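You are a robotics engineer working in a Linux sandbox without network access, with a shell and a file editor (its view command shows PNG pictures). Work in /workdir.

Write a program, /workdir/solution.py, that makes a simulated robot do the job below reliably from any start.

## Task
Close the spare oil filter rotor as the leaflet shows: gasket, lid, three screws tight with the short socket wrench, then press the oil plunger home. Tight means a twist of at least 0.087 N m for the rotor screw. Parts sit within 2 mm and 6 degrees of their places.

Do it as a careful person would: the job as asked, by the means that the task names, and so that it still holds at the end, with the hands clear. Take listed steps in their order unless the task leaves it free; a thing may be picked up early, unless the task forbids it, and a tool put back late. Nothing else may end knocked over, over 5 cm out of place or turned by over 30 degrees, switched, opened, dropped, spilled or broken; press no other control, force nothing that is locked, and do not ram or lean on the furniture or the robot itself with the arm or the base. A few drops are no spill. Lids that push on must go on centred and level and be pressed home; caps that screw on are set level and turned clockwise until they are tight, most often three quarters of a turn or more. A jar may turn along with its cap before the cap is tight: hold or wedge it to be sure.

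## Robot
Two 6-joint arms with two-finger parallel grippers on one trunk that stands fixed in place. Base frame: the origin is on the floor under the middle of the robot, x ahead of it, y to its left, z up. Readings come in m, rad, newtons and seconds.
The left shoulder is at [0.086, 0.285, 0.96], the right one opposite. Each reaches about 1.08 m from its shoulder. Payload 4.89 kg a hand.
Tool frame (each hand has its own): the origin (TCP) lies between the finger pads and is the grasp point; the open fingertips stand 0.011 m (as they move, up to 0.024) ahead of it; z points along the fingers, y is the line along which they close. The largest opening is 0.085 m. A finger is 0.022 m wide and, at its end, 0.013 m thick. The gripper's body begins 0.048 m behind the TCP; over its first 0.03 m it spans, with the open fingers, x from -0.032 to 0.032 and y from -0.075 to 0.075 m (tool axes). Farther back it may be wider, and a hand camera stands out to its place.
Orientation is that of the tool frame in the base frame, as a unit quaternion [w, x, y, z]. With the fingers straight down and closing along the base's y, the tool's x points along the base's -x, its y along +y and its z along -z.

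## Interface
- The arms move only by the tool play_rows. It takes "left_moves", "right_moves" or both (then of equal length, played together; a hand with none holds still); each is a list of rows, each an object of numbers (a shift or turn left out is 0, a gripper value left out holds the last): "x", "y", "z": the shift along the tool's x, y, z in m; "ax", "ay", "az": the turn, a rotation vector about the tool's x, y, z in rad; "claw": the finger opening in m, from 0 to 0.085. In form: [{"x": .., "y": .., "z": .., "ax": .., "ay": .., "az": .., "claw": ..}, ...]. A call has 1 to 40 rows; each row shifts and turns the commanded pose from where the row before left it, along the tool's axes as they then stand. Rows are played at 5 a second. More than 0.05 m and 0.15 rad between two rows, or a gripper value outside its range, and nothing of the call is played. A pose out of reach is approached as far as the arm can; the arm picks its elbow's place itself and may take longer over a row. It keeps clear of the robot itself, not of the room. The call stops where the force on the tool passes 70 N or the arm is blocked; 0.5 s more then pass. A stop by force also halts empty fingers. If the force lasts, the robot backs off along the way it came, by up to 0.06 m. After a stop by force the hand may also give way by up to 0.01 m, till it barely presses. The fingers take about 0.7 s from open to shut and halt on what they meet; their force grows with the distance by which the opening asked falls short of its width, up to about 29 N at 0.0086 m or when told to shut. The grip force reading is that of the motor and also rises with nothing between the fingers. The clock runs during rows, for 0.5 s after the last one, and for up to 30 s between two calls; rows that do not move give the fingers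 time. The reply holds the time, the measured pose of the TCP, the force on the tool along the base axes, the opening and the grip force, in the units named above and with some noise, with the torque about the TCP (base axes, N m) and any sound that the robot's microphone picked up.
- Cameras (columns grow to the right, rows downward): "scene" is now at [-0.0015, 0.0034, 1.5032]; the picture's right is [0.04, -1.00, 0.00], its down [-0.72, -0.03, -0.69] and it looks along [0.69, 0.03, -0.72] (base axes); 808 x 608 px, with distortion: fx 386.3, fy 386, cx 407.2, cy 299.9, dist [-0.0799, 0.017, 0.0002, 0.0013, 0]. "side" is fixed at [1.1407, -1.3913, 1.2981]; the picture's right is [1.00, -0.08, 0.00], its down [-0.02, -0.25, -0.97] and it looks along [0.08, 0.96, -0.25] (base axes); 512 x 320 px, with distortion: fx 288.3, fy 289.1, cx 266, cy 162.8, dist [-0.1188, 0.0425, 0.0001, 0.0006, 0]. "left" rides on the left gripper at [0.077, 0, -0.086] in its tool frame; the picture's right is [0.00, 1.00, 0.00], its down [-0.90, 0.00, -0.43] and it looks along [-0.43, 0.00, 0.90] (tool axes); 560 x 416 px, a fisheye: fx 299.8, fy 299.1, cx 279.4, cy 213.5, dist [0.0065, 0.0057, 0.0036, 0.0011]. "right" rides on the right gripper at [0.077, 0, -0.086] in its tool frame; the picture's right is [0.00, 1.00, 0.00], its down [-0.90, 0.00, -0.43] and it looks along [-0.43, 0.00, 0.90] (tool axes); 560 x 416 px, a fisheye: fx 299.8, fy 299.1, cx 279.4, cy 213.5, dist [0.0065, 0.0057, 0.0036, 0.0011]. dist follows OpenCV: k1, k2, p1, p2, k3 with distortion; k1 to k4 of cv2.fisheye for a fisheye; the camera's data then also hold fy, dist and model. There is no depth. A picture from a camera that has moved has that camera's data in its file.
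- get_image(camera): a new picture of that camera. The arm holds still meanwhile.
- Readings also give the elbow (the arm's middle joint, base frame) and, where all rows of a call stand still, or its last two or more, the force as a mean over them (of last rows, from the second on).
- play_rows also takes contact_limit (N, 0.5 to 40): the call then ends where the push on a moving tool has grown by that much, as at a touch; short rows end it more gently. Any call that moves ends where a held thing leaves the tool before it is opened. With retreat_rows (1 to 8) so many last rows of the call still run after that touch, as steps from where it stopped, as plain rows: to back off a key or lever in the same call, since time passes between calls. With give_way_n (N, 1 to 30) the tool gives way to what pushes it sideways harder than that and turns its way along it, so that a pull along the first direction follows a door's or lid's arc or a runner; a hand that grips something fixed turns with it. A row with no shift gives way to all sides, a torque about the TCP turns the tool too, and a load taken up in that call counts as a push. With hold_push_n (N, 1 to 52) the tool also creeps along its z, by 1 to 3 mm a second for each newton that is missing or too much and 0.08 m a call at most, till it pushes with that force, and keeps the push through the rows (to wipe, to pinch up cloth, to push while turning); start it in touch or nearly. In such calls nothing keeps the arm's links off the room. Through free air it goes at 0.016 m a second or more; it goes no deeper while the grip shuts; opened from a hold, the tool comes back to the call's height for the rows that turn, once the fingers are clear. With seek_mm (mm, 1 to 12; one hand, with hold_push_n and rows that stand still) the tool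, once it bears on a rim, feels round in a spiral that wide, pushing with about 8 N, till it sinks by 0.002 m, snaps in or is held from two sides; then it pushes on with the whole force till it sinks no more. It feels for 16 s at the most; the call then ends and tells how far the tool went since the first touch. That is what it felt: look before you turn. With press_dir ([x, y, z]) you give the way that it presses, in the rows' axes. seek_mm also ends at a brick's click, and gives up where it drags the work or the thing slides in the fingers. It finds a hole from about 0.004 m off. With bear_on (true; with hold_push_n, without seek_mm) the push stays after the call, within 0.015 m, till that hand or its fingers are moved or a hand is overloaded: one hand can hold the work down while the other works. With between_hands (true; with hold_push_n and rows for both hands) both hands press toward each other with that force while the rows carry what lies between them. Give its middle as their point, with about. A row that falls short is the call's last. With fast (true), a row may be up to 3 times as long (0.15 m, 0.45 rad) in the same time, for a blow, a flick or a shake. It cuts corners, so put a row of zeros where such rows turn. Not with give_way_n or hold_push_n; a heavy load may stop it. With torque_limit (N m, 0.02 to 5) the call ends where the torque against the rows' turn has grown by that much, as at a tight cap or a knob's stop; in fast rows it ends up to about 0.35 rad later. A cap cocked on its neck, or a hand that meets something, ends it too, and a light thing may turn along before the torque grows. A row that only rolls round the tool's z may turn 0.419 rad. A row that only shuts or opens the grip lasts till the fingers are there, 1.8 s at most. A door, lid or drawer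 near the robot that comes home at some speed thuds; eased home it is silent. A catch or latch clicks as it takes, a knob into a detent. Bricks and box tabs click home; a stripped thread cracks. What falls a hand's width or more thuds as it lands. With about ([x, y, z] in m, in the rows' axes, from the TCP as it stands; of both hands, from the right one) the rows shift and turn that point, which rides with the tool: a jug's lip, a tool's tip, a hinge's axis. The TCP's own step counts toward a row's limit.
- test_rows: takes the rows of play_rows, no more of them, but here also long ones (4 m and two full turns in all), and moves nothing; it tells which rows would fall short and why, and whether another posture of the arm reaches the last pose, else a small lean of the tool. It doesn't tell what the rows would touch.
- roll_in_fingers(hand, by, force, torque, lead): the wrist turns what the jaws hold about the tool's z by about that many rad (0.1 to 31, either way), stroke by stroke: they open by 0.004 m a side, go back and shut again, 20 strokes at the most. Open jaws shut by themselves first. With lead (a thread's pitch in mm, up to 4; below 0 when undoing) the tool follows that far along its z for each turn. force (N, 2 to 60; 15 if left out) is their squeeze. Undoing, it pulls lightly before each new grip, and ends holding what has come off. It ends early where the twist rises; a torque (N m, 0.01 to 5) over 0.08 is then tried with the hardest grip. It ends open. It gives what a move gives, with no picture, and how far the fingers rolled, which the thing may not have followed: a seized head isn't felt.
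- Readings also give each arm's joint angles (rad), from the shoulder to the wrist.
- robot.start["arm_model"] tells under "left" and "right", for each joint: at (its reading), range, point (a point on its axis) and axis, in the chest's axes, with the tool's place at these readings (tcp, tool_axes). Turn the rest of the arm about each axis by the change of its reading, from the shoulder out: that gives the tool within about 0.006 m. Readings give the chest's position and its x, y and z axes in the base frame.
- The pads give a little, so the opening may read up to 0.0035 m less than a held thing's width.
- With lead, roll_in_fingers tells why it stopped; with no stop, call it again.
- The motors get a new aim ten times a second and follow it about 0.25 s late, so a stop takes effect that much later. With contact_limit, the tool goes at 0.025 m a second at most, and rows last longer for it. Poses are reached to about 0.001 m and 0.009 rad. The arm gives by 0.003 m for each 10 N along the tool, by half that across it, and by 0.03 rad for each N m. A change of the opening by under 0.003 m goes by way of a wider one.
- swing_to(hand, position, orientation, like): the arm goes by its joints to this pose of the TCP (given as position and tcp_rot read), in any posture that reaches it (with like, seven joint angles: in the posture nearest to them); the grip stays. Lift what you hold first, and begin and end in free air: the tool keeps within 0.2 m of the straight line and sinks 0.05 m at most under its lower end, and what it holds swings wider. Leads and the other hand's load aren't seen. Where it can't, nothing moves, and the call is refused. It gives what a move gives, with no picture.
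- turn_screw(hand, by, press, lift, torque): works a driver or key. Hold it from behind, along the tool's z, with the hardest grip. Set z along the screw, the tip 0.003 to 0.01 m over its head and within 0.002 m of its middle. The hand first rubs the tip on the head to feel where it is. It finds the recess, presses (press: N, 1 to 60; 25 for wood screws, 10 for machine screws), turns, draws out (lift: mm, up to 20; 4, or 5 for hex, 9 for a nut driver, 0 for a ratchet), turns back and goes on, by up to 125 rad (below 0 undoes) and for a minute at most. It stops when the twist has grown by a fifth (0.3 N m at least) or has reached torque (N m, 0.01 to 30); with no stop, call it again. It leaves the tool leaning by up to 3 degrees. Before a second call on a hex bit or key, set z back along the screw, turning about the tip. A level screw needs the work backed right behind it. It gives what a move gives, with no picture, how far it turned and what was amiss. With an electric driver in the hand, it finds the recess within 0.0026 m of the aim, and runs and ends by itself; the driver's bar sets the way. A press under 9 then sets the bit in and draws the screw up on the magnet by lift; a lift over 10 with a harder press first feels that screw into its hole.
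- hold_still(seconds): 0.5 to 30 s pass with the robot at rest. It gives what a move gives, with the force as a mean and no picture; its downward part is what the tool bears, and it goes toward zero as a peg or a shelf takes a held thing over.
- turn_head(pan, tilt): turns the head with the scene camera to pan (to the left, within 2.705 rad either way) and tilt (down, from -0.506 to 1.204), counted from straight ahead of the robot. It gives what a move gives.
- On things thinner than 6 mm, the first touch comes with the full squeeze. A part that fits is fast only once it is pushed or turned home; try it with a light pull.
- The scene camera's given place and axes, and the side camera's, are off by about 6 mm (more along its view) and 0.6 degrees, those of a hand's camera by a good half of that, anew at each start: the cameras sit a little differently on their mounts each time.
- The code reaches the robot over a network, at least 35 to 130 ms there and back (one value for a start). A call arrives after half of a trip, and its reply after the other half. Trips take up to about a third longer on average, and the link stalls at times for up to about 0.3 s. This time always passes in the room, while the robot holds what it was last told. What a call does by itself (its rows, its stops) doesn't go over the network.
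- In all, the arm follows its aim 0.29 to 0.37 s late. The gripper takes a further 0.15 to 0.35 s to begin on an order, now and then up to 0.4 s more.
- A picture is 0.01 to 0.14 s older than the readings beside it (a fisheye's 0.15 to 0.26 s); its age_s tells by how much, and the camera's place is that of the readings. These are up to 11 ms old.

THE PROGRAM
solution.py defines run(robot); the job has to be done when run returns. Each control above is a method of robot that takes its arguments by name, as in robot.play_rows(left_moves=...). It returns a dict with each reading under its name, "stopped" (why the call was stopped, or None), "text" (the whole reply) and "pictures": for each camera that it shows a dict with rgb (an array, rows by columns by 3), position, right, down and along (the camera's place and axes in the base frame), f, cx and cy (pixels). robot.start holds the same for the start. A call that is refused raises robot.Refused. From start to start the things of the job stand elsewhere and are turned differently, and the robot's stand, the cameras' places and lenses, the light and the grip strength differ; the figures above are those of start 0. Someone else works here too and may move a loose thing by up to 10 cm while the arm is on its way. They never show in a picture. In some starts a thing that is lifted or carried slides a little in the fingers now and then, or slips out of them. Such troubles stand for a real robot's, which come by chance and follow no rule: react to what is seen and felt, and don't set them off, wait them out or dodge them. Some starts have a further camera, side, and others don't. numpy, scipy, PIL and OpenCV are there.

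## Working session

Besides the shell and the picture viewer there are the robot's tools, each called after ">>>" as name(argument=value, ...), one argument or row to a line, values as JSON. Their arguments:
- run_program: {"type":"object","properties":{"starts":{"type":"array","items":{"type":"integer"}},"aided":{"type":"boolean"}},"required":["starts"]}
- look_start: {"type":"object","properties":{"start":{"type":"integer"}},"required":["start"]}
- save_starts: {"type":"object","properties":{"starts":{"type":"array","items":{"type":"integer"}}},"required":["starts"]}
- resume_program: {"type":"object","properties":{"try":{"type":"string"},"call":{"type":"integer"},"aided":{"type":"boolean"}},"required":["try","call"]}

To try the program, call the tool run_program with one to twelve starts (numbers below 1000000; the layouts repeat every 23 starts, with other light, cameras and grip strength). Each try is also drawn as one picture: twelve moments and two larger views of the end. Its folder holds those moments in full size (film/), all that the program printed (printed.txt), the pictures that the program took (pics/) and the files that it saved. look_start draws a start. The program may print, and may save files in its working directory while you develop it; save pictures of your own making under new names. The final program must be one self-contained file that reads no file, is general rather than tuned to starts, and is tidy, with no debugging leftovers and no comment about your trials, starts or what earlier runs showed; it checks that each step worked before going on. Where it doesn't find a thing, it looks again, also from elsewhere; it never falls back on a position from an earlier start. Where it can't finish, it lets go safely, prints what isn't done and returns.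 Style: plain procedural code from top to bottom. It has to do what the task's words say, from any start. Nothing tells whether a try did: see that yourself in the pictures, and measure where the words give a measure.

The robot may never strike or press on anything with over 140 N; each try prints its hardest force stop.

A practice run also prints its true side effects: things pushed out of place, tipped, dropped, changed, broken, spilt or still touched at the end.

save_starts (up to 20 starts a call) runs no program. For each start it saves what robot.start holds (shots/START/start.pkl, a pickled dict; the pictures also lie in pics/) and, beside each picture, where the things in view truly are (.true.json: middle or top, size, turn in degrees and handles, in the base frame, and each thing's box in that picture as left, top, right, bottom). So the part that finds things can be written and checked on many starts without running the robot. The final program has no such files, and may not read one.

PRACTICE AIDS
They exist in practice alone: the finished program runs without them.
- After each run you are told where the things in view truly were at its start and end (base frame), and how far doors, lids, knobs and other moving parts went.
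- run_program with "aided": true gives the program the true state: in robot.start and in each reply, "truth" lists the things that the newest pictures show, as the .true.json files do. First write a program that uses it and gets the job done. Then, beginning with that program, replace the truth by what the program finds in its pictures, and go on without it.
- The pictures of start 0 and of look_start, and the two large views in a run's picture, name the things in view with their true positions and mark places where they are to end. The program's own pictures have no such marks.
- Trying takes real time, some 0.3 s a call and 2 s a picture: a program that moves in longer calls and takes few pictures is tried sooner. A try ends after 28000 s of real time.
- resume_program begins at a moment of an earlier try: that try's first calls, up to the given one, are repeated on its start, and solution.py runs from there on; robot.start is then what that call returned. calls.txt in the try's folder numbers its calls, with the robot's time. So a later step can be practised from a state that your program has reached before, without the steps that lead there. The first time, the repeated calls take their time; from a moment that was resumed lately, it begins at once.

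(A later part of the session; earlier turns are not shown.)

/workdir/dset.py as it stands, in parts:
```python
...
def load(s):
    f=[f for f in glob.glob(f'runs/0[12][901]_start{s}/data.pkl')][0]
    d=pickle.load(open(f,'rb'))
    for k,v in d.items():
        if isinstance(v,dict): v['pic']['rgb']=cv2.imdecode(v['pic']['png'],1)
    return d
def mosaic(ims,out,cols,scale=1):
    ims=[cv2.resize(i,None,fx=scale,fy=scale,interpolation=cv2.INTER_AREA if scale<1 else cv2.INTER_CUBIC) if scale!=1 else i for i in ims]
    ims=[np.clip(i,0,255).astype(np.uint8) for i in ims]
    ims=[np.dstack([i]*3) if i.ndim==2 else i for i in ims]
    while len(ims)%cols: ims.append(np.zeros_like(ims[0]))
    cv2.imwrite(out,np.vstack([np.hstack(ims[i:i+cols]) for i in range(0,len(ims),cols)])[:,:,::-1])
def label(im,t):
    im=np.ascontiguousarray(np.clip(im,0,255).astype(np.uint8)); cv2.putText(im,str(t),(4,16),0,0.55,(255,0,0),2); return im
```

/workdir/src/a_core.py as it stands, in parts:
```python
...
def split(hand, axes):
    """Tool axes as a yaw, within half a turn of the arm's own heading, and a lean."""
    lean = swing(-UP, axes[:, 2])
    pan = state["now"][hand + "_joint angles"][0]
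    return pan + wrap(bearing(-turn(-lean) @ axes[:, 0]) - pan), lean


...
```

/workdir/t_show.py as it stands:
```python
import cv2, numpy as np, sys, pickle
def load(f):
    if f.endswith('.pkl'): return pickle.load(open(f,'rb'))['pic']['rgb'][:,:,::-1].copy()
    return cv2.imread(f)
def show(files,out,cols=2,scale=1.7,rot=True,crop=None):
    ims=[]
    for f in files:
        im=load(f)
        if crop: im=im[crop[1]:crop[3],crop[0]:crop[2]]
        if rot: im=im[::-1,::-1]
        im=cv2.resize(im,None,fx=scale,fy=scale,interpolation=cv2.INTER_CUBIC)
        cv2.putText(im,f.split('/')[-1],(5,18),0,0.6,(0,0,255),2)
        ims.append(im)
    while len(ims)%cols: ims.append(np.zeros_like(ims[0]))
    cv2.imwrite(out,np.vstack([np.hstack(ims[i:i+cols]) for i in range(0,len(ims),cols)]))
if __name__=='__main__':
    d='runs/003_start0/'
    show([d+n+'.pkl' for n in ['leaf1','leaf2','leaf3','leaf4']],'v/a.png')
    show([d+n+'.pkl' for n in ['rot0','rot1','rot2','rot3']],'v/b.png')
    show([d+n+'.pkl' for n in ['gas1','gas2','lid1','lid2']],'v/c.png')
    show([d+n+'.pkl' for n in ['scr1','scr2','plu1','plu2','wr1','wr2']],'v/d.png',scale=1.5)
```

View /workdir/v/a.png

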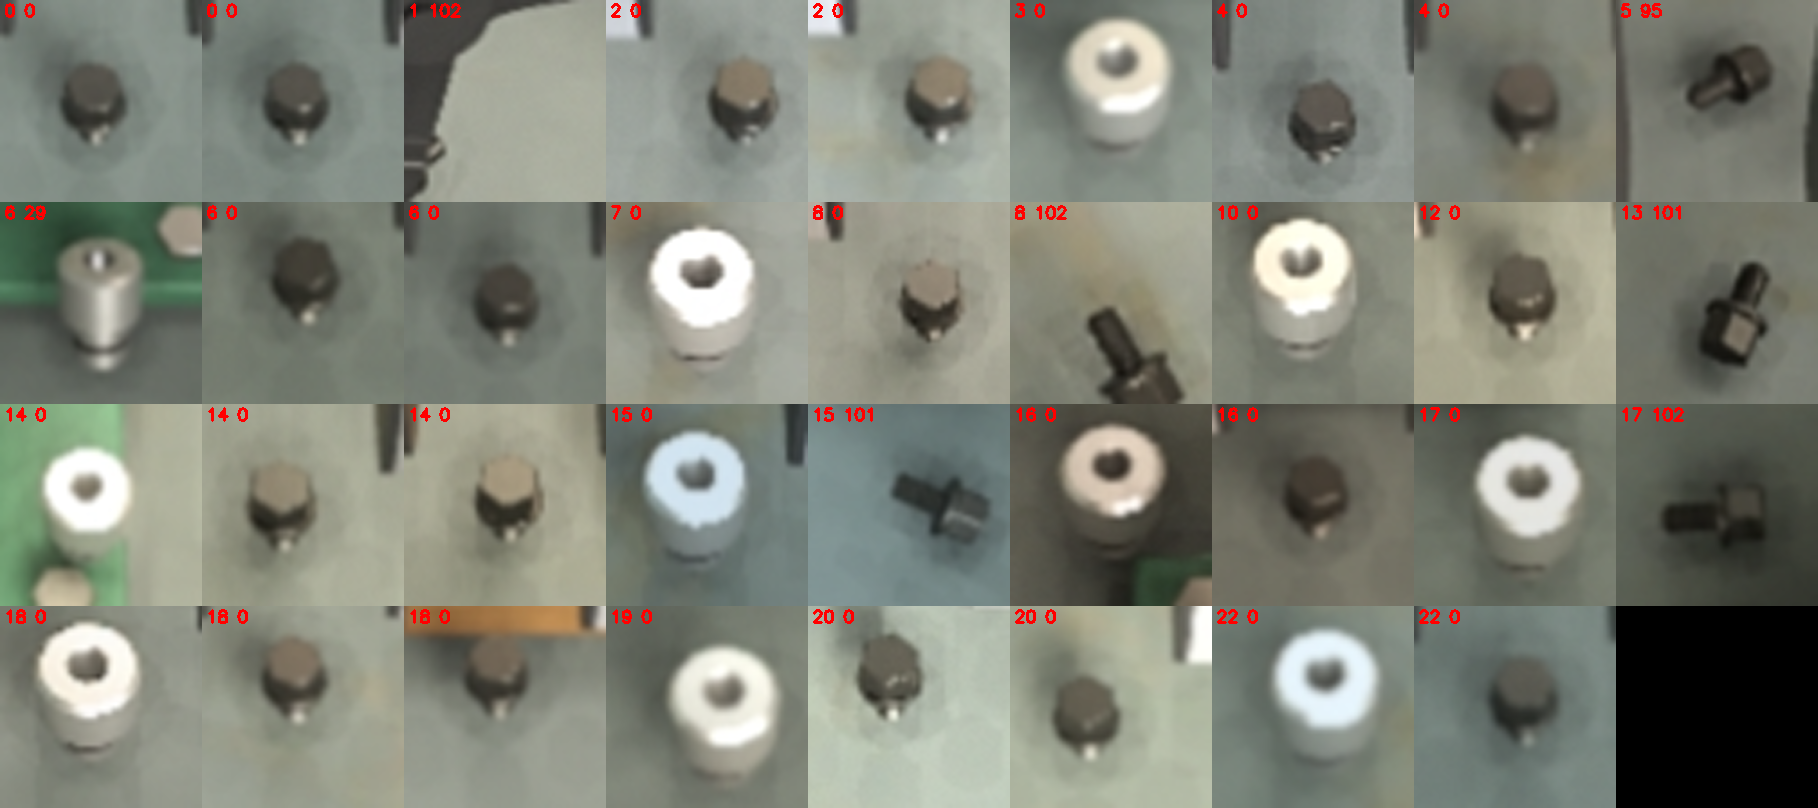

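```bash
cd /workdir && ls && cat src/a_core.py && cat src/x_collect.py && cat dset.py && cat cam.py
```

```text
cal0.npy
cam.py
dset.py
kin.py
lib0.py
pics
runs
sh.py
shots
solution.py
src
start0
t_cal.py
t_list.py
t_mos.py
t_prof.py
t_q.py
t_show.py
t_tri.py
v
"""Closes the spare oil filter rotor: gasket, lid, three screws, plunger.

All lengths are in m and all places in the base frame unless a name says otherwise.
"""
import cv2
import numpy as np
from scipy import ndimage
from scipy.optimize import least_squares, minimize
from scipy.spatial import cKDTree
from scipy.spatial.transform import Rotation

HANDS = ("left", "right")
SIDE = {"left": 1.0, "right": -1.0}
UP = np.array([0.0, 0.0, 1.0])
DOWN = np.diag([-1.0, 1.0, -1.0])  # the tool's axes with the fingers straight down

state = {}  # the link to the robot, its newest readings and what has been found


class Snag(Exception):
    """A step did not work."""


# ---------------------------------------------------------------- geometry

def turn(vector):
    return Rotation.from_rotvec(vector).as_matrix()


def unit(vector):
    return vector / np.linalg.norm(vector, axis=-1, keepdims=True)


def heading(angle):
    return np.stack([np.cos(angle), np.sin(angle), np.zeros_like(angle)], -1)


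def bearing(vector):
    return np.arctan2(vector[..., 1], vector[..., 0])


def wrap(angle, period=2 * np.pi):
    return (angle + period / 2) % period - period / 2


def gap(a, b):
    """Distance as seen from above."""
    return np.linalg.norm((np.asarray(a) - b)[..., :2], axis=-1)


def at_height(point, z):
    return np.array([point[0], point[1], z])


def swing(a, b):
    """Rotation vector of the shortest turn from direction a to direction b."""
    axis = np.cross(a, b)
    sine = np.linalg.norm(axis)
    return axis * np.arctan2(sine, a @ b) / max(sine, 1e-12)


def attitude(yaw, pitch=0.0, roll=0.0):
    """Tool axes: turned by yaw, the fingers pitched away from the camera's side."""
    return turn(UP * yaw) @ turn([roll, -pitch, 0.0]) @ DOWN


# ---------------------------------------------------------------- arms

def order(control, **arguments):
    reply = getattr(state["robot"], control)(**arguments)
    state["now"].update(reply)
    return reply


def pose(hand):
    w, x, y, z = state["now"][hand + "_tcp_rot"]
    return np.array(state["now"][hand + "_position"]), Rotation.from_quat([x, y, z, w]).as_matrix()


def opening(hand):
    return state["now"][hand + "_gripper_width"]


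def joints_for(hand, position, axes):
    """Joint angles that put the tool at this pose, or None if it is out of easy reach."""
    model = state["arms"][hand]
    home, limits = np.array(model["at"]), np.array(model["range"])
    pivots, spindles = np.array(model["point"]), np.array(model["axis"])
    goal = position - state["now"]["chest position"]
    angles = home.copy()
    angles[6] = wrap(home[0] - split(hand, axes)[0])
    for _ in range(25):
        steps = turn(spindles * (angles - home)[:, None])
        frame, shift, lines = np.eye(3), np.zeros(3), []
        for step, pivot, spindle in zip(steps, pivots, spindles):
            lines.append((frame @ spindle, frame @ pivot + shift))
            shift, frame = shift + frame @ (pivot - step @ pivot), frame @ step
        tcp = frame @ model["tcp"] + shift
        miss = np.r_[goal - tcp, Rotation.from_matrix(axes @ model["tool_axes"] @ frame.T).as_rotvec()]
        if np.abs(miss).max() < 3e-4:
            angles[6] = wrap(angles[6])
            inside = np.allclose(angles, np.clip(angles, *limits.T))
            return angles if inside and angles[3] > 0.22 else None
        direction, through = np.array(lines).transpose(1, 0, 2)
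        jacobian = np.c_[np.cross(direction, tcp - through), direction].T
        change = np.linalg.lstsq(jacobian, miss, rcond=1e-4)[0]
        angles += change * min(1.0, 0.5 / np.abs(change).max())
    return None


def split(hand, axes):
    """Tool axes as a yaw, within half a turn of the arm's own heading, and a lean."""
    lean = swing(-UP, axes[:, 2])
    pan = state["now"][hand + "_joint angles"][0]
    return pan + wrap(bearing(-turn(-lean) @ axes[:, 0]) - pan), lean


def poses_between(hand, start, goal, count):
    (yaw0, lean0), (yaw1, lean1) = split(hand, start[1]), split(hand, goal[1])
    return [(start[0] + s * (goal[0] - start[0]),
             turn(lean0 + s * (lean1 - lean0)) @ attitude(yaw0 + s * (yaw1 - yaw0)))
            for s in np.linspace(0, 1, count + 1)]


def row_count(hand, start, goal, step):
    (yaw0, lean0), (yaw1, lean1) = split(hand, start[1]), split(hand, goal[1])
    angle = np.hypot(yaw1 - yaw0, np.linalg.norm(lean1 - lean0))
    return int(max(np.linalg.norm(goal[0] - start[0]) / step, angle / 0.135)) + 1


def rows_through(poses):
    rows = []
    for (p0, r0), (p1, r1) in zip(poses, poses[1:]):
        values = np.r_[r0.T @ (p1 - p0), Rotation.from_matrix(r0.T @ r1).as_rotvec()]
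        rows.append(dict(zip(("x", "y", "z", "ax", "ay", "az"), map(float, values))))
    return rows


def move_both(goals, claw=None):
    count = max(row_count(hand, pose(hand), goal, 0.045) for hand, goal in goals.items())
    moves = {}
    for hand, goal in goals.items():
        moves[hand + "_moves"] = rows_through(poses_between(hand, pose(hand), goal, count)) + [{}]
        if claw is not None:
            moves[hand + "_moves"][0]["claw"] = claw
    for first in range(0, count + 1, 40):
        reply = order("play_rows", **{key: rows[first:first + 40] for key, rows in moves.items()})
        if reply["stopped"]:
            raise Snag(reply["stopped"])


def move(hand, position, axes, claw=None):
    move_both({hand: (position, axes)}, claw)
import pickle
def snap(h,name):
    r=order('get_image',camera=h); pic=dict(r['pictures'][h]); pic['png']=cv2.imencode('.png',pic.pop('rgb'))[1]
    state['log'][name]=dict(pic=pic,hand=h,pose=pose(h),opening=opening(h),truth=r.get('truth'))
    for t in r['truth']:
        state['seen']=[u for u in state['seen'] if not(u['name']==t['name'] and (t['name']!='rotor screw' or gap(u['centre'],t['centre'])<0.005))]+[t]
def tr(name): return [np.array(t['centre']) for t in state['seen'] if t['name']==name]
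def pull(h,p,R):
    base=np.array(state['arms'][h]['point'][0])
    for i in range(30):
        if joints_for(h,p,R) is not None: return p
        p=p+0.005*unit(at_height(base-p,0))
def park(h): return np.array([0.62,0.42*SIDE[h],1.0]),DOWN
def run(robot):
    state.update(robot=robot,now=dict(robot.start),arms=robot.start['arm_model'],log={},seen=[])
    z=0.935
    k=0
    for (lx,ly,lw),(rx,ry,rw) in [((0.70,0.10,0),(0.70,-0.36,0)),((0.70,0.32,0),(0.70,-0.13,0)),((0.83,0.30,1.57),(0.83,-0.10,-1.57)),((0.83,0.10,1.57),(0.83,-0.30,-1.57))]:
        move_both({'left':(np.array([lx,ly,z]),attitude(lw)),'right':(np.array([rx,ry,z]),attitude(rw))},claw=0.0)
        for h in HANDS: snap(h,f'sur{k}'); k+=1
    c=at_height(tr('rotor gasket')[0]+[0.06,-0.16,0],0.792)
    state['log']['rotor']=c
    for h,o in (('left','right'),('right','left')):
        move_both({o:park(o),h:(at_height(c+[-0.04,0.04*SIDE[h],0],0.935),DOWN)})
        base=np.array(state['arms'][h]['point'][0]); b=bearing(c-base)
        for i,(yaw,pitch,roll,off) in enumerate([(0,0.5,0,(0.03,0,0.10)),(1.2,0,0,(0.035,0,0.05)),(0.0,0,0.35*SIDE[h],(0.04,0,0.06)),(-1.2,0,0,(0.035,0,0.05)),(0,-0.15,0,(0.05,0.02,0.08))]):
            R=attitude(yaw+b/2,pitch,roll); p=pull(h,c-R@off,R)
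            move(h,p,R); snap(h,f'{h}{i}')
        move(h,at_height(pose(h)[0]+[-0.02,0,0],0.935),DOWN)
    w=tr('short socket wrench')[0]
    for i,(yaw,d,z) in enumerate([(0,-0.03,0.93),(-1.57,0,0.93),(-1.57,0,0.895)]):
        move('right',at_height(w+[d,0,0],z),attitude(yaw),claw=0.03); snap('right',f'wr{i}')
    move('right',at_height(w,0.93),DOWN)
    for name,claw in (('oil plunger',0.03),('rotor screw',0.022),('rotor lid',0.04),('rotor gasket',0.085)):
        for i,t in enumerate(tr(name)):
            h='left' if t[1]>0.0 else 'right'; o='left' if h=='right' else 'right'
            z=0.90 if gap(t,w)<0.13 else 0.84 if gap(t,c)<0.08 else 0.805
            p=at_height(t,z)
            if joints_for(h,at_height(t,0.92),DOWN) is None: continue
            move_both({o:park(o),h:(at_height(t,0.92),DOWN)},claw=claw)
            move(h,p,DOWN); snap(h,f'{name.split()[1]}{i}'); move(h,at_height(t,0.92),DOWN)
    pickle.dump(state['log'],open('data.pkl','wb'))
import pickle,glob,cv2,numpy as np
def load(s):
    f=[f for f in glob.glob(f'runs/0[12][901]_start{s}/data.pkl')][0]
    d=pickle.load(open(f,'rb'))
    for k,v in d.items():
        if isinstance(v,dict): v['pic']['rgb']=cv2.imdecode(v['pic']['png'],1)
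    return d
def mosaic(ims,out,cols,scale=1):
    ims=[cv2.resize(i,None,fx=scale,fy=scale,interpolation=cv2.INTER_AREA if scale<1 else cv2.INTER_CUBIC) if scale!=1 else i for i in ims]
    ims=[np.clip(i,0,255).astype(np.uint8) for i in ims]
    ims=[np.dstack([i]*3) if i.ndim==2 else i for i in ims]
    while len(ims)%cols: ims.append(np.zeros_like(ims[0]))
    cv2.imwrite(out,np.vstack([np.hstack(ims[i:i+cols]) for i in range(0,len(ims),cols)])[:,:,::-1])
def label(im,t):
    im=np.ascontiguousarray(np.clip(im,0,255).astype(np.uint8)); cv2.putText(im,str(t),(4,16),0,0.55,(255,0,0),2); return im
import numpy as np, cv2, pickle
from scipy.spatial.transform import Rotation as Rot
def axes(pic): 
    A=np.stack([pic['right'],pic['down'],pic['along']],1)
    u,_,vt=np.linalg.svd(A); return u@vt
def campose(pic,cal=None):
    A=axes(pic); p=np.array(pic['position'],float)
    if cal is not None:
        p=p+A@cal[:3]; A=A@Rot.from_rotvec(cal[3:6]).as_matrix()
    return p,A
def project(pic,P,cal=None):
    p,A=campose(pic,cal)
    q=(np.asarray(P,float)-p)@A
    r=np.hypot(q[...,0],q[...,1]); th=np.arctan2(r,q[...,2]); k=pic['dist']; t2=th*th
    td=th*(1+t2*(k[0]+t2*(k[1]+t2*(k[2]+t2*k[3])))); s=td/np.maximum(r,1e-12)
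    if cal is not None and len(cal)>6:
        return np.stack([pic['cx']+cal[7]+pic['f']*(1+cal[6])*s*q[...,0],pic['cy']+cal[8]+pic['fy']*(1+cal[6])*s*q[...,1]],-1)
    return np.stack([pic['cx']+pic['f']*s*q[...,0],pic['cy']+pic['fy']*s*q[...,1]],-1)
def rays(pic,uv,cal=None):
    p,A=campose(pic,cal); uv=np.asarray(uv,float)
    x=(uv[...,0]-pic['cx'])/pic['f']; y=(uv[...,1]-pic['cy'])/pic['fy']; td=np.hypot(x,y); th=td.copy(); k=pic['dist']
    for _ in range(8):
        t2=th*th; th=td/(1+t2*(k[0]+t2*(k[1]+t2*(k[2]+t2*k[3]))))
    s=np.sin(th)/np.maximum(td,1e-12)
    return p,np.stack([x*s,y*s,np.cos(th)],-1)@A.T
def onplane(pic,uv,z,cal=None):
    p,d=rays(pic,uv,cal); return p+d*((z-p[2])/d[...,2])[...,None]
def ortho(pic,c,half,res,cal=None):
    n=int(round(2*half/res))+1; g=np.linspace(-half,half,n)
    X,Y=np.meshgrid(c[0]-g,c[1]-g,indexing='ij')
    uv=project(pic,np.stack([X,Y,np.full_like(X,c[2])],-1),cal).astype(np.float32)
    return cv2.remap(pic['rgb'],uv[...,0],uv[...,1],cv2.INTER_CUBIC)
def L(f): return pickle.load(open(f,'rb'))
from scipy.ndimage import gaussian_filter1d
def sample(pic,P,cal=None):
    uv=project(pic,P,cal).astype(np.float32)
    return cv2.remap(pic['rgb'].astype(np.float32),uv[...,0],uv[...,1],cv2.INTER_CUBIC,borderMode=cv2.BORDER_REPLICATE)
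def ring(pic,c,r,band,cal=None,sign=0,n=48,tol=0.00025):
    c=np.array(c,float); a=np.arange(n)*2*np.pi/n; U=np.stack([np.cos(a),np.sin(a),0*a],1); st=0.00005
    for it in range(3):
        rr=np.arange(max(r-band,0.0003),r+band,st)
        v=sample(pic,c+U[:,None]*rr[None,:,None],cal)
        g=gaussian_filter1d(v,3,axis=1,order=1,mode='nearest')
        g=np.linalg.norm(g,axis=2) if sign==0 else sign*g.mean(2)
        e=rr[g.argmax(1)]; A=np.c_[U[:,:2],np.ones(n)]; w=np.ones(n)
        for s in (4,2,1,1,1):
            x=np.linalg.lstsq(A*w[:,None],e*w,rcond=None)[0]; d=e-A@x; w=1/np.sqrt(1+(d/(tol*s))**4)
        c[:2]+=x[:2]; r=x[2]; band=max(band*0.7,0.0008)
    return c,r,np.mean(abs(d)<tol)
def vert(pic,c,half,res,cal=None):
    p,A=campose(pic,cal); c=np.array(c,float); d=c-p; s=np.cross(d,[0,0,1]); s/=np.linalg.norm(s)
    n=int(round(2*half/res))+1; g=np.linspace(-half,half,n)
    P=c+g[None,:,None]*s-g[:,None,None]*np.array([0,0,1.])
    return np.clip(sample(pic,P,cal),0,255).astype(np.uint8)
def zoom(pic,c,half,k,cal,rings=(),gamma=0.7):
    uv=project(pic,c,cal); 
    M=np.array([[-k,0,k*(half+uv[0])],[0,-k,k*(half+uv[1])]])
    im=cv2.warpAffine(pic['rgb'],M,(2*half*k,2*half*k),flags=cv2.INTER_CUBIC)
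    im=(255*(im/255.)**gamma).astype(np.uint8)
    a=np.linspace(0,2*np.pi,61)
    for r,z in rings:
        P=np.stack([c[0]+r*np.cos(a),c[1]+r*np.sin(a),0*a+z],1); q=project(pic,P,cal)@M[:,:2].T+M[:,2]
        for t in q: cv2.circle(im,tuple(int(round(v)) for v in t),1,(255,0,0),-1)
    return im
```

```bash
cd /workdir && cat lib0.py && cat t_cal.py && ls runs | tail -40
```

```text
import numpy as np, cv2, pickle
from scipy.spatial.transform import Rotation as Rot
DOWN=np.array([[-1.,0,0],[0,1,0],[0,0,-1]])
S={}
def Rz(a): return Rot.from_rotvec([0,0,a]).as_matrix()
def Ry(a): return Rot.from_rotvec([0,a,0]).as_matrix()
def Rx(a): return Rot.from_rotvec([a,0,0]).as_matrix()
def pose(h):
    r=S['last']; q=r[h+'_tcp_rot']
    return np.array(r[h+'_position']), Rot.from_quat([q[1],q[2],q[3],q[0]]).as_matrix()
def call(name,**k):
    r=getattr(S['robot'],name)(**k)
    if 'left_position' in r: S['last']=r
    return r
def rows_to(p0,R0,p1,R1,step=0.045,turn=0.14):
    rv=Rot.from_matrix(R0.T@R1).as_rotvec()
    n=max(1,int(np.ceil(max(np.linalg.norm(p1-p0)/step,np.linalg.norm(rv)/turn))))
    rows=[];R=R0
    for i in range(n):
        d=R.T@(p1-p0)/n
        rows.append(dict(x=d[0],y=d[1],z=d[2],ax=rv[0]/n,ay=rv[1]/n,az=rv[2]/n))
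        R=R@Rot.from_rotvec(rv/n).as_matrix()
    return [{k:float(v) for k,v in r.items()} for r in rows]
def move(h,p,R,claw=None,step=0.045,**k):
    p0,R0=pose(h)
    rows=rows_to(p0,R0,np.array(p,float),R,step)
    if claw is not None: rows[0]['claw']=claw
    r=call('play_rows',**{h+'_moves':rows},**k)
    p1,R1=pose(h)
    print('move',h,np.round(p,4),'err mm',np.round((p1-p)*1e3,1),'rot',np.round(Rot.from_matrix(R1@R.T).as_rotvec(),4),r['stopped'],r[h+'_wrist_force'],'t',r['clock'],list(r['pictures']))
    return r
def snap(h,name):
    r=call('get_image',camera=h)
    pic=r['pictures'][h]
    pickle.dump(dict(pic=pic,pose=pose(h),truth=r.get('truth'),text=r['text']),open(name+'.pkl','wb'))
    return r
def brief(h,r,tag=''):
    extra=[l for l in r['text'].split('\n') if not l.startswith(('left','right','chest','head','clock'))]
    print(tag,'t',r['clock'],r[h+'_position'],r[h+'_tcp_rot'],'F',r[h+'_wrist_force'],'T',r[h+'_wrist_torque'],'w',r[h+'_gripper_width'],r[h+'_grasp_force'],extra)
def play(h,rows,tag='',**k):
    r=call('play_rows',**{h+'_moves':rows},**k); brief(h,r,tag); return r
def fine(h,p,R,tol=0.0004,n=6):
    p=np.array(p); move(h,p,R)
    for i in range(n):
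        p0,R0=pose(h)
        if np.linalg.norm((p0-p)[:2])<tol and abs(p0[2]-p[2])<2*tol: break
        call('play_rows',**{h+'_moves':rows_to(p0,R0,p0+0.7*(p-p0),R)})
    print('   fine',i,np.round((pose(h)[0]-p)*1e3,1))
def thing(name,near=None):
    r=call('get_image',camera='left'); T=[t for t in r['truth'] if t['name']==name]
    if near is not None: T.sort(key=lambda t:np.linalg.norm(np.array(t['centre'][:2])-near[:2]))
    print('   truth',T[0] if T else None); return T[0] if T else None
def rest(h): call('play_rows',**{h+'_moves':[{}]})
def fine(h,p,R,tol=0.0006,n=4):
    p=np.array(p); r=move(h,p,R); assert not r['stopped']
    for i in range(n):
        p0,R0=pose(h)
        if np.abs(p0-p).max()<tol: break
        r=call('play_rows',**{h+'_moves':rows_to(p0,R0,p0+0.8*(p-p0),R)}); assert not r['stopped']
    print('   fine',i,np.round((pose(h)[0]-p)*1e3,1))
def up(h,d):
    n=int(np.ceil(d/0.02)); r=play(h,[{'z':-d/n}]*n+[{}],'up'); assert not r['stopped']
def trim(h,p,R,tol=0.00055,n=8,ztol=0.001):
    for i in range(n):
        p0,R0=pose(h); e=p-p0
        if np.abs(e[:2]).max()<tol and abs(e[2])<ztol: break
        e=np.where(np.abs(e)>[tol,tol,ztol],0.7*e,0)
        r=call('play_rows',**{h+'_moves':rows_to(p0,R0,p0+e,R)}); assert not r['stopped']
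    print('   trim',i,np.round((pose(h)[0]-p)*1e3,1))
def fine(h,p,R,**k):
    p=np.array(p); r=move(h,p,R); assert not r['stopped']; trim(h,p,R,**k)
def approach(h,name,z,R,claw,near=None):
    for i in range(4):
        t=thing(name,near); near=t['centre']; move(h,t['centre'][:2]+[z+0.06],R,claw=claw); move(h,t['centre'][:2]+[z+0.018],R)
        t2=thing(name,near)
        if np.linalg.norm(np.array(t2['centre'])-near)<0.002:
            fine(h,t['centre'][:2]+[z],R); t2=thing(name,near)
            if np.linalg.norm(np.array(t2['centre'])-near)<0.002: return t2
        up(h,0.05)
from cam import *
from scipy.optimize import least_squares
d='runs/004_start0/'
cal=np.load('cal0.npy'); c0=np.array([.734,.071,.7913])
pics=[L(d+f'cal{i}.pkl')['pic'] for i in range(12)]
def holes(x): a=x[3]+np.arange(3)*2*np.pi/3; return x[:3]+x[4]*np.stack([np.cos(a),np.sin(a),0*a],1)
x=np.r_[c0,0,0.028]
for it in range(3):
    obs=[]
    for i,p in enumerate(pics):
        for k,h in enumerate(holes(x)):
            c,r,q=ring(p,h,0.0025,0.002,cal,1)
            if it==2: print(i,k,np.round((c-h)*1e3,2),round(r*1e3,2),q)
            if q>0.6: obs.append((i,k,project(p,c,cal)))
    for n in (6,9) if it==2 else (6,):
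        def res(y):
            H=holes(y[:5]); return np.concatenate([project(pics[i],H[k],y[5:])-uv for i,k,uv in obs]+[y[5:8]/0.004*.1,y[8:11]/0.006*.1])
        s=least_squares(res,np.r_[x,cal[:6],np.zeros(n-6)],x_scale=0.001,loss='soft_l1',f_scale=0.3)
        print(n,len(obs),np.round(s.x,5),np.sqrt(np.mean(s.fun**2)))
        if n==6: x=s.x[:5]; cal=s.x[5:]
print(np.round(s.fun[:-6].reshape(-1,6),1) if len(obs)==36 else '')
np.save('cal0.npy',cal)
for i,p in enumerate(pics):
    print(i,[ (np.round((c-x[:3])[:2]*1e3,2),round(r*1e3,2),round(q,2)) for c,r,q in (ring(p,x[:3],0.0205,0.002,cal),ring(p,x[:3],0.040,0.0012,cal))])
ims=[ortho(p,x[:3],0.05,0.00025,cal) for p in pics]
cv2.imwrite('v/a.png',np.vstack([np.hstack(ims[i:i+4]) for i in (0,4,8)])[:,:,::-1])
from t_show import show
show([d+n+'.pkl' for n in ['lidside','w74','w19','w8']],'v/b.png')
003_start0
004_start0
005_start0
006_start0
007_start0
008_start0
009_start0
010_start0
011_start0
012_start0
013_start0
014_start0
015_start0
016_start0
017_start0
018_start0
019_start1
019_start3
019_start6
019_start7
020_start0
020_start10
020_start11
020_start12
020_start13
020_start14
020_start15
020_start2
020_start4
020_start5
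020_start8
020_start9
021_start16
021_start17
021_start18
021_start19
021_start20
021_start21
021_start22
```

```bash
cd /workdir && cat > t1.py <<'E'
from dset import *
import sys
s=int(sys.argv[1]); d=load(s)
ks=sys.argv[2].split(',')
mosaic([label(d[k]['pic']['rgb'][::-1,::-1],k) for k in ks if k in d],'v/a.png',int(sys.argv[3]) if len(sys.argv)>3 else 3)
E
python t1.py 0 sur0,sur1,sur2,sur3,sur4,sur5,sur6,sur7,left0,left1,left2,right0 3; python - <<'E'
from dset import *
d=load(0)
for t in d['sur0']['truth']: print(t)
print({k:v for k,v in d['sur0']['pic'].items() if k not in('rgb','png')})
E
```

```text
{'name': 'rotor gasket', 'centre': [0.675, 0.23, 0.753], 'size': [0.074, 0.073, 0.002], 'yaw': -65.0, 'tilt': 0, 'foot_top_z': [0.752, 0.753]}
{'name': 'rotor lid', 'centre': [0.83, 0.254, 0.752], 'size': [0.074, 0.073, 0.024], 'yaw': -74.0, 'tilt': 0, 'foot_top_z': [0.74, 0.764]}
{'name': 'rotor screw', 'centre': [0.613, 0.144, 0.748], 'size': [0.01, 0.01, 0.016], 'yaw': -158.0, 'tilt': 0, 'foot_top_z': [0.74, 0.756]}
{'name': 'rotor screw', 'centre': [0.764, -0.12, 0.748], 'size': [0.01, 0.01, 0.016], 'yaw': 34.0, 'tilt': 0, 'foot_top_z': [0.74, 0.756]}
{'name': 'rotor screw', 'centre': [0.627, 0.026, 0.748], 'size': [0.01, 0.01, 0.016], 'yaw': 7.0, 'tilt': 0, 'foot_top_z': [0.74, 0.756]}
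{'name': 'oil plunger', 'centre': [0.747, -0.076, 0.751], 'size': [0.015, 0.015, 0.022], 'yaw': -95.0, 'tilt': 0, 'foot_top_z': [0.74, 0.762]}
{'name': 'clogged air filter', 'centre': [0.79, -0.355, 0.775], 'size': [0.057, 0.057, 0.07], 'yaw': -90.0, 'tilt': 0, 'foot_top_z': [0.74, 0.81]}
{'name': 'wing nut', 'centre': [0.735, -0.52, 0.851], 'size': [0.038, 0.015, 0.018], 'yaw': -90.0, 'tilt': 0, 'foot_top_z': [0.842, 0.86]}
{'name': 'air cleaner cover', 'centre': [0.735, -0.52, 0.814], 'size': [0.104, 0.104, 0.055], 'yaw': -90.0, 'tilt': 0, 'foot_top_z': [0.787, 0.842]}
{'name': 'short socket wrench', 'centre': [0.8, -0.13, 0.807], 'size': [0.014, 0.1, 0.126], 'yaw': 0.0, 'tilt': 0, 'foot_top_z': [0.744, 0.87]}
{'name': 'oil filter leaflet', 'centre': [0.957, -0.039, 0.873], 'size': [0.42, 0.193, 0.265], 'yaw': -94.0, 'tilt': 0, 'foot_top_z': [0.74, 1.005]}
{'name': 'air cleaner leaflet', 'centre': [0.976, -0.52, 0.873], 'size': [0.42, 0.193, 0.265], 'yaw': -90.0, 'tilt': 0, 'foot_top_z': [0.74, 1.005]}
{'name': 'red scrap tray', 'centre': [0.735, -0.705, 0.756], 'size': [0.125, 0.16, 0.032], 'yaw': -90.0, 'tilt': 0, 'foot_top_z': [0.74, 0.772]}
{'position': array([0.625 , 0.099 , 1.0217]), 'right': array([-6.e-04,  1.e+00,  9.e-04]), 'down': array([9.036e-01, 2.000e-04, 4.283e-01]), 'along': array([ 0.4283,  0.0011, -0.9036]), 'f': 299.8, 'cx': 279.4, 'cy': 213.5, 'fy': 299.1, 'dist': array([0.0065, 0.0057, 0.0036, 0.0011]), 'model': 'fisheye', 'age_s': 0.157}
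```

View /workdir/v/a.png

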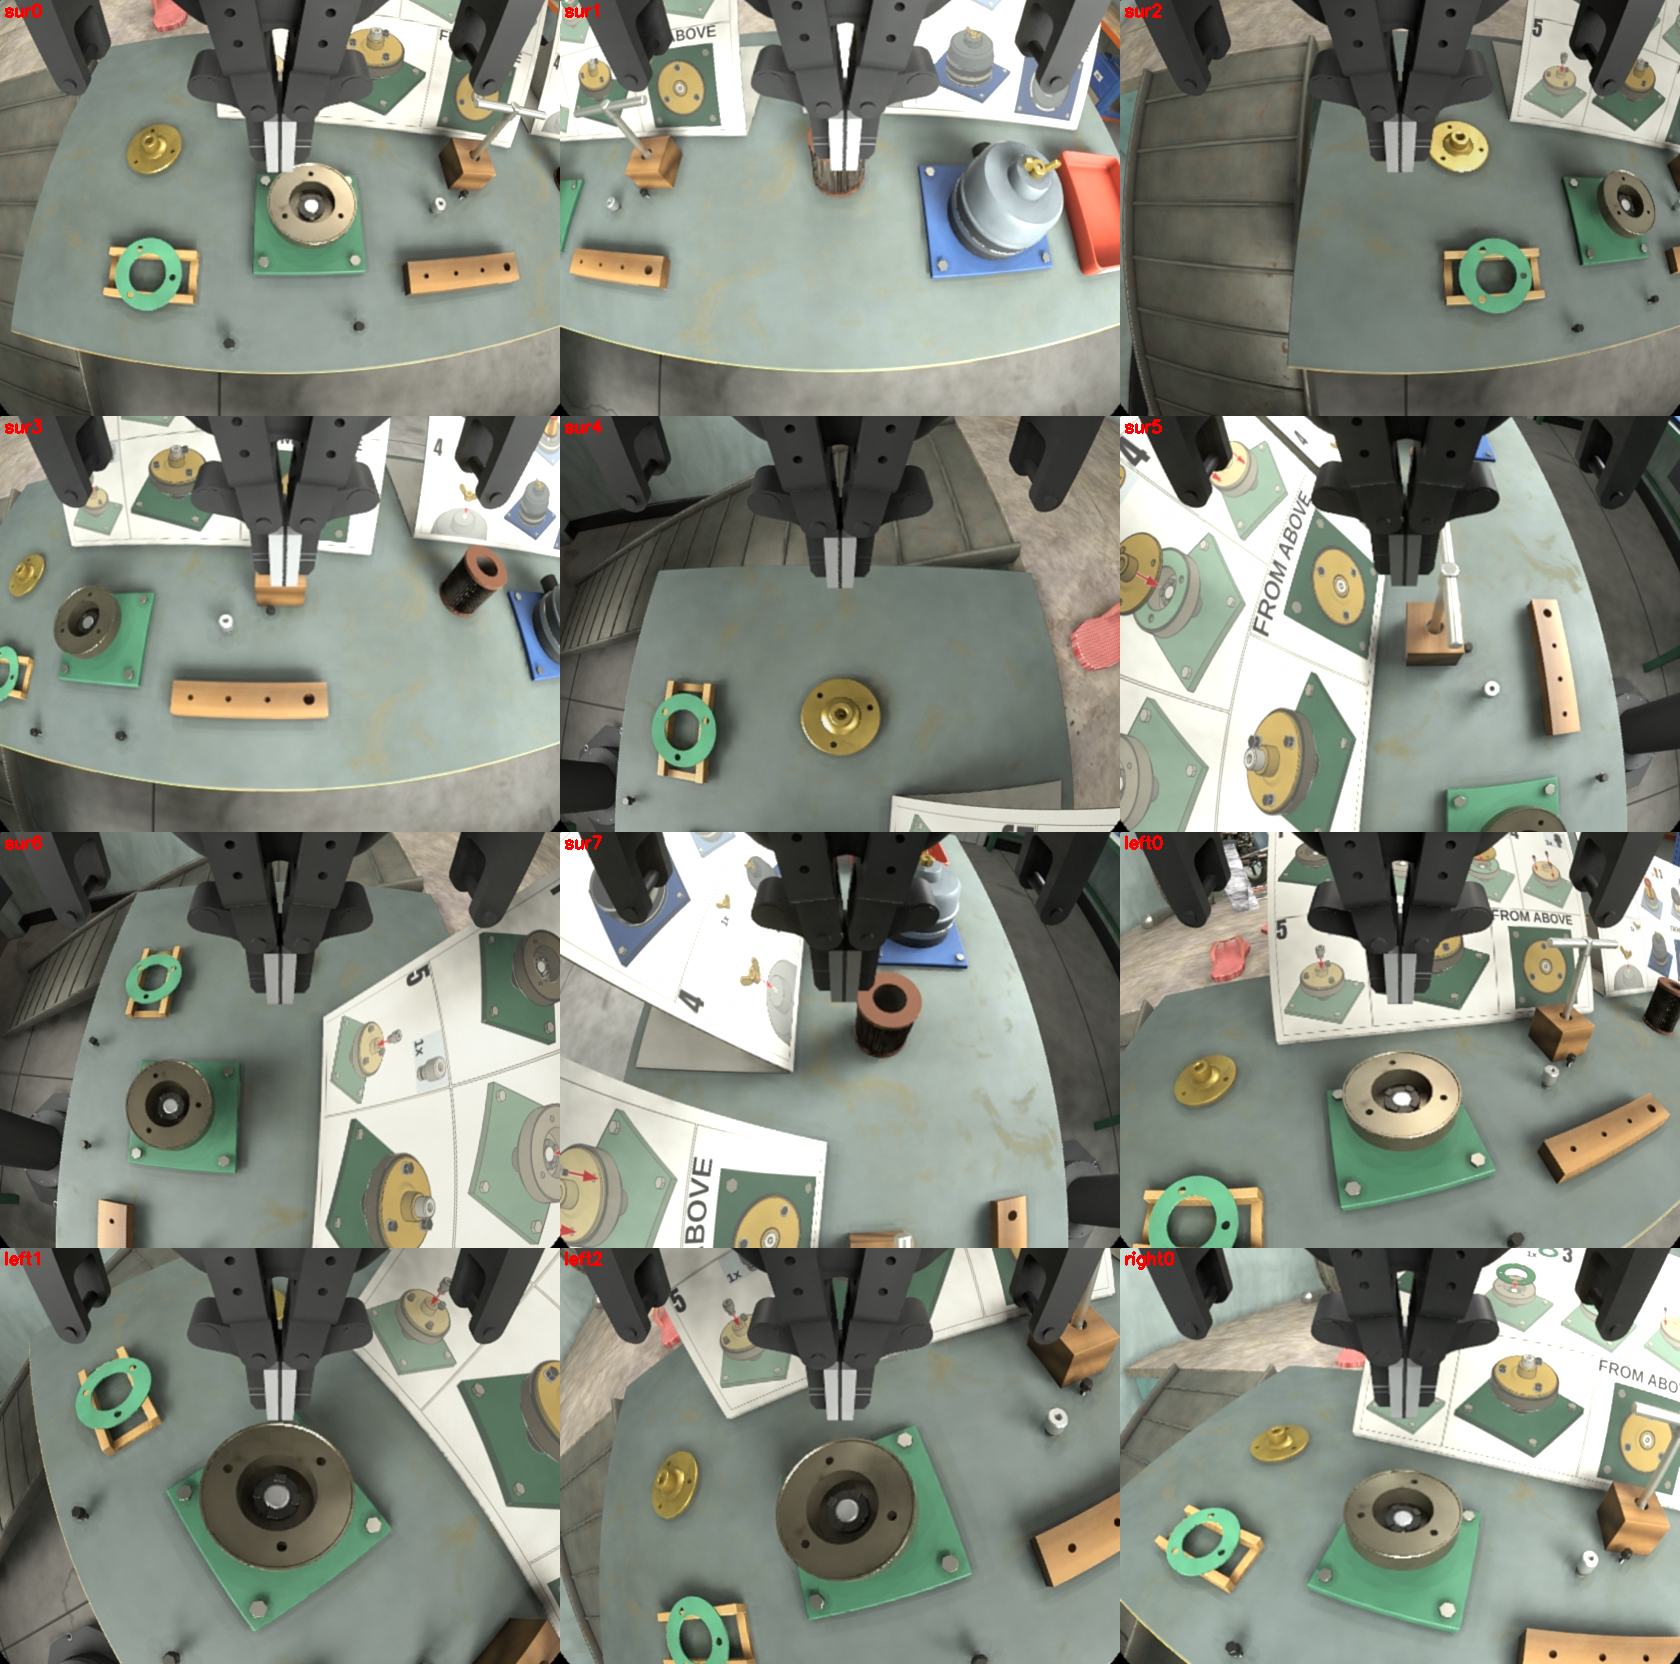

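```bash
cd /workdir && cat > t2.py <<'E'
from dset import *
for s in range(23):
    d=load(s); first={}
    out=[]
    seen=[]
    for k,v in d.items():
        if not isinstance(v,dict): continue
        for t in v['truth']:
            if t['name'] in('rotor screw','oil plunger','rotor lid','rotor gasket','short socket wrench'):
                c=np.array(t['centre'])
                if not any(n==t['name'] and np.linalg.norm(c-p)<0.003 for n,p in seen):
                    seen.append((t['name'],c))
                    if not k.startswith('sur'): out.append((k,t['name'].split()[-1],t['centre'],t['tilt'],t['yaw']))
    print(s,out)
E
python t2.py; python - <<'E'
import pickle,numpy as np
s=pickle.load(open('shots/0/start.pkl','rb'))
for h in('left','right'):
    m=s['arm_model'][h]
    for k,v in m.items(): print(h,k,np.round(v,3).tolist())
E
```

```text
0 []
1 [('screw0', 'screw', [0.775, -0.287, 0.745], 102, -154.0), ('screw1', 'screw', [0.784, -0.297, 0.745], 100, -151.0)]
2 []
3 []
4 []
5 [('screw0', 'screw', [0.778, -0.027, 0.745], 95, 43.0)]
6 []
7 []
8 [('screw1', 'screw', [0.615, -0.376, 0.745], 102, 123.0)]
9 []
10 []
11 []
12 []
13 [('screw0', 'screw', [0.884, 0.05, 0.745], 101, -99.0)]
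14 []
15 [('screw2', 'screw', [0.646, -0.06, 0.745], 101, 176.0), ('lid0', 'screw', [0.644, -0.048, 0.745], 102, -177.0)]
16 []
17 [('screw2', 'screw', [0.816, 0.023, 0.745], 102, -170.0)]
18 []
19 [('lid0', 'lid', [0.771, 0.376, 0.752], 0, 42.0)]
20 []
21 []
22 []
left at [-0.191, 0.26, 0.0, 1.399, 1.658, 1.571, -0.193]
left range [[-2.967, 2.967], [-1.658, 1.955], [0.0, 0.0], [0.035, 2.862], [-1.152, 4.765], [-2.967, 2.967], [-3.054, 3.054]]
left point [[0.06, 0.42, 0.0], [0.086, 0.284, 0.0], [0.086, 0.284, 0.0], [0.168, 0.434, 0.411], [0.552, 0.508, 0.377], [0.576, 0.384, 0.377], [0.674, 0.403, 0.277]]
left axis [[0.0, 0.0, -1.0], [-0.19, 0.982, 0.0], [0.0, 0.0, 0.0], [-0.19, 0.982, 0.0], [0.19, -0.982, 0.0], [0.982, 0.19, 0.0], [0.0, 0.0, 1.0]]Traceback (most recent call last):
  File "<stdin>", line 5, in <module>
    return _wrapfunc(a, 'round', decimals=decimals, out=out)
    return _wrapit(obj, method, *args, **kwds)
    result = getattr(arr, method)(*args, **kwds)
numpy._core._exceptions._UFuncOutputCastingError: Cannot cast ufunc 'multiply' output from dtype('float64') to dtype('bool') with casting rule 'same_kind'
```

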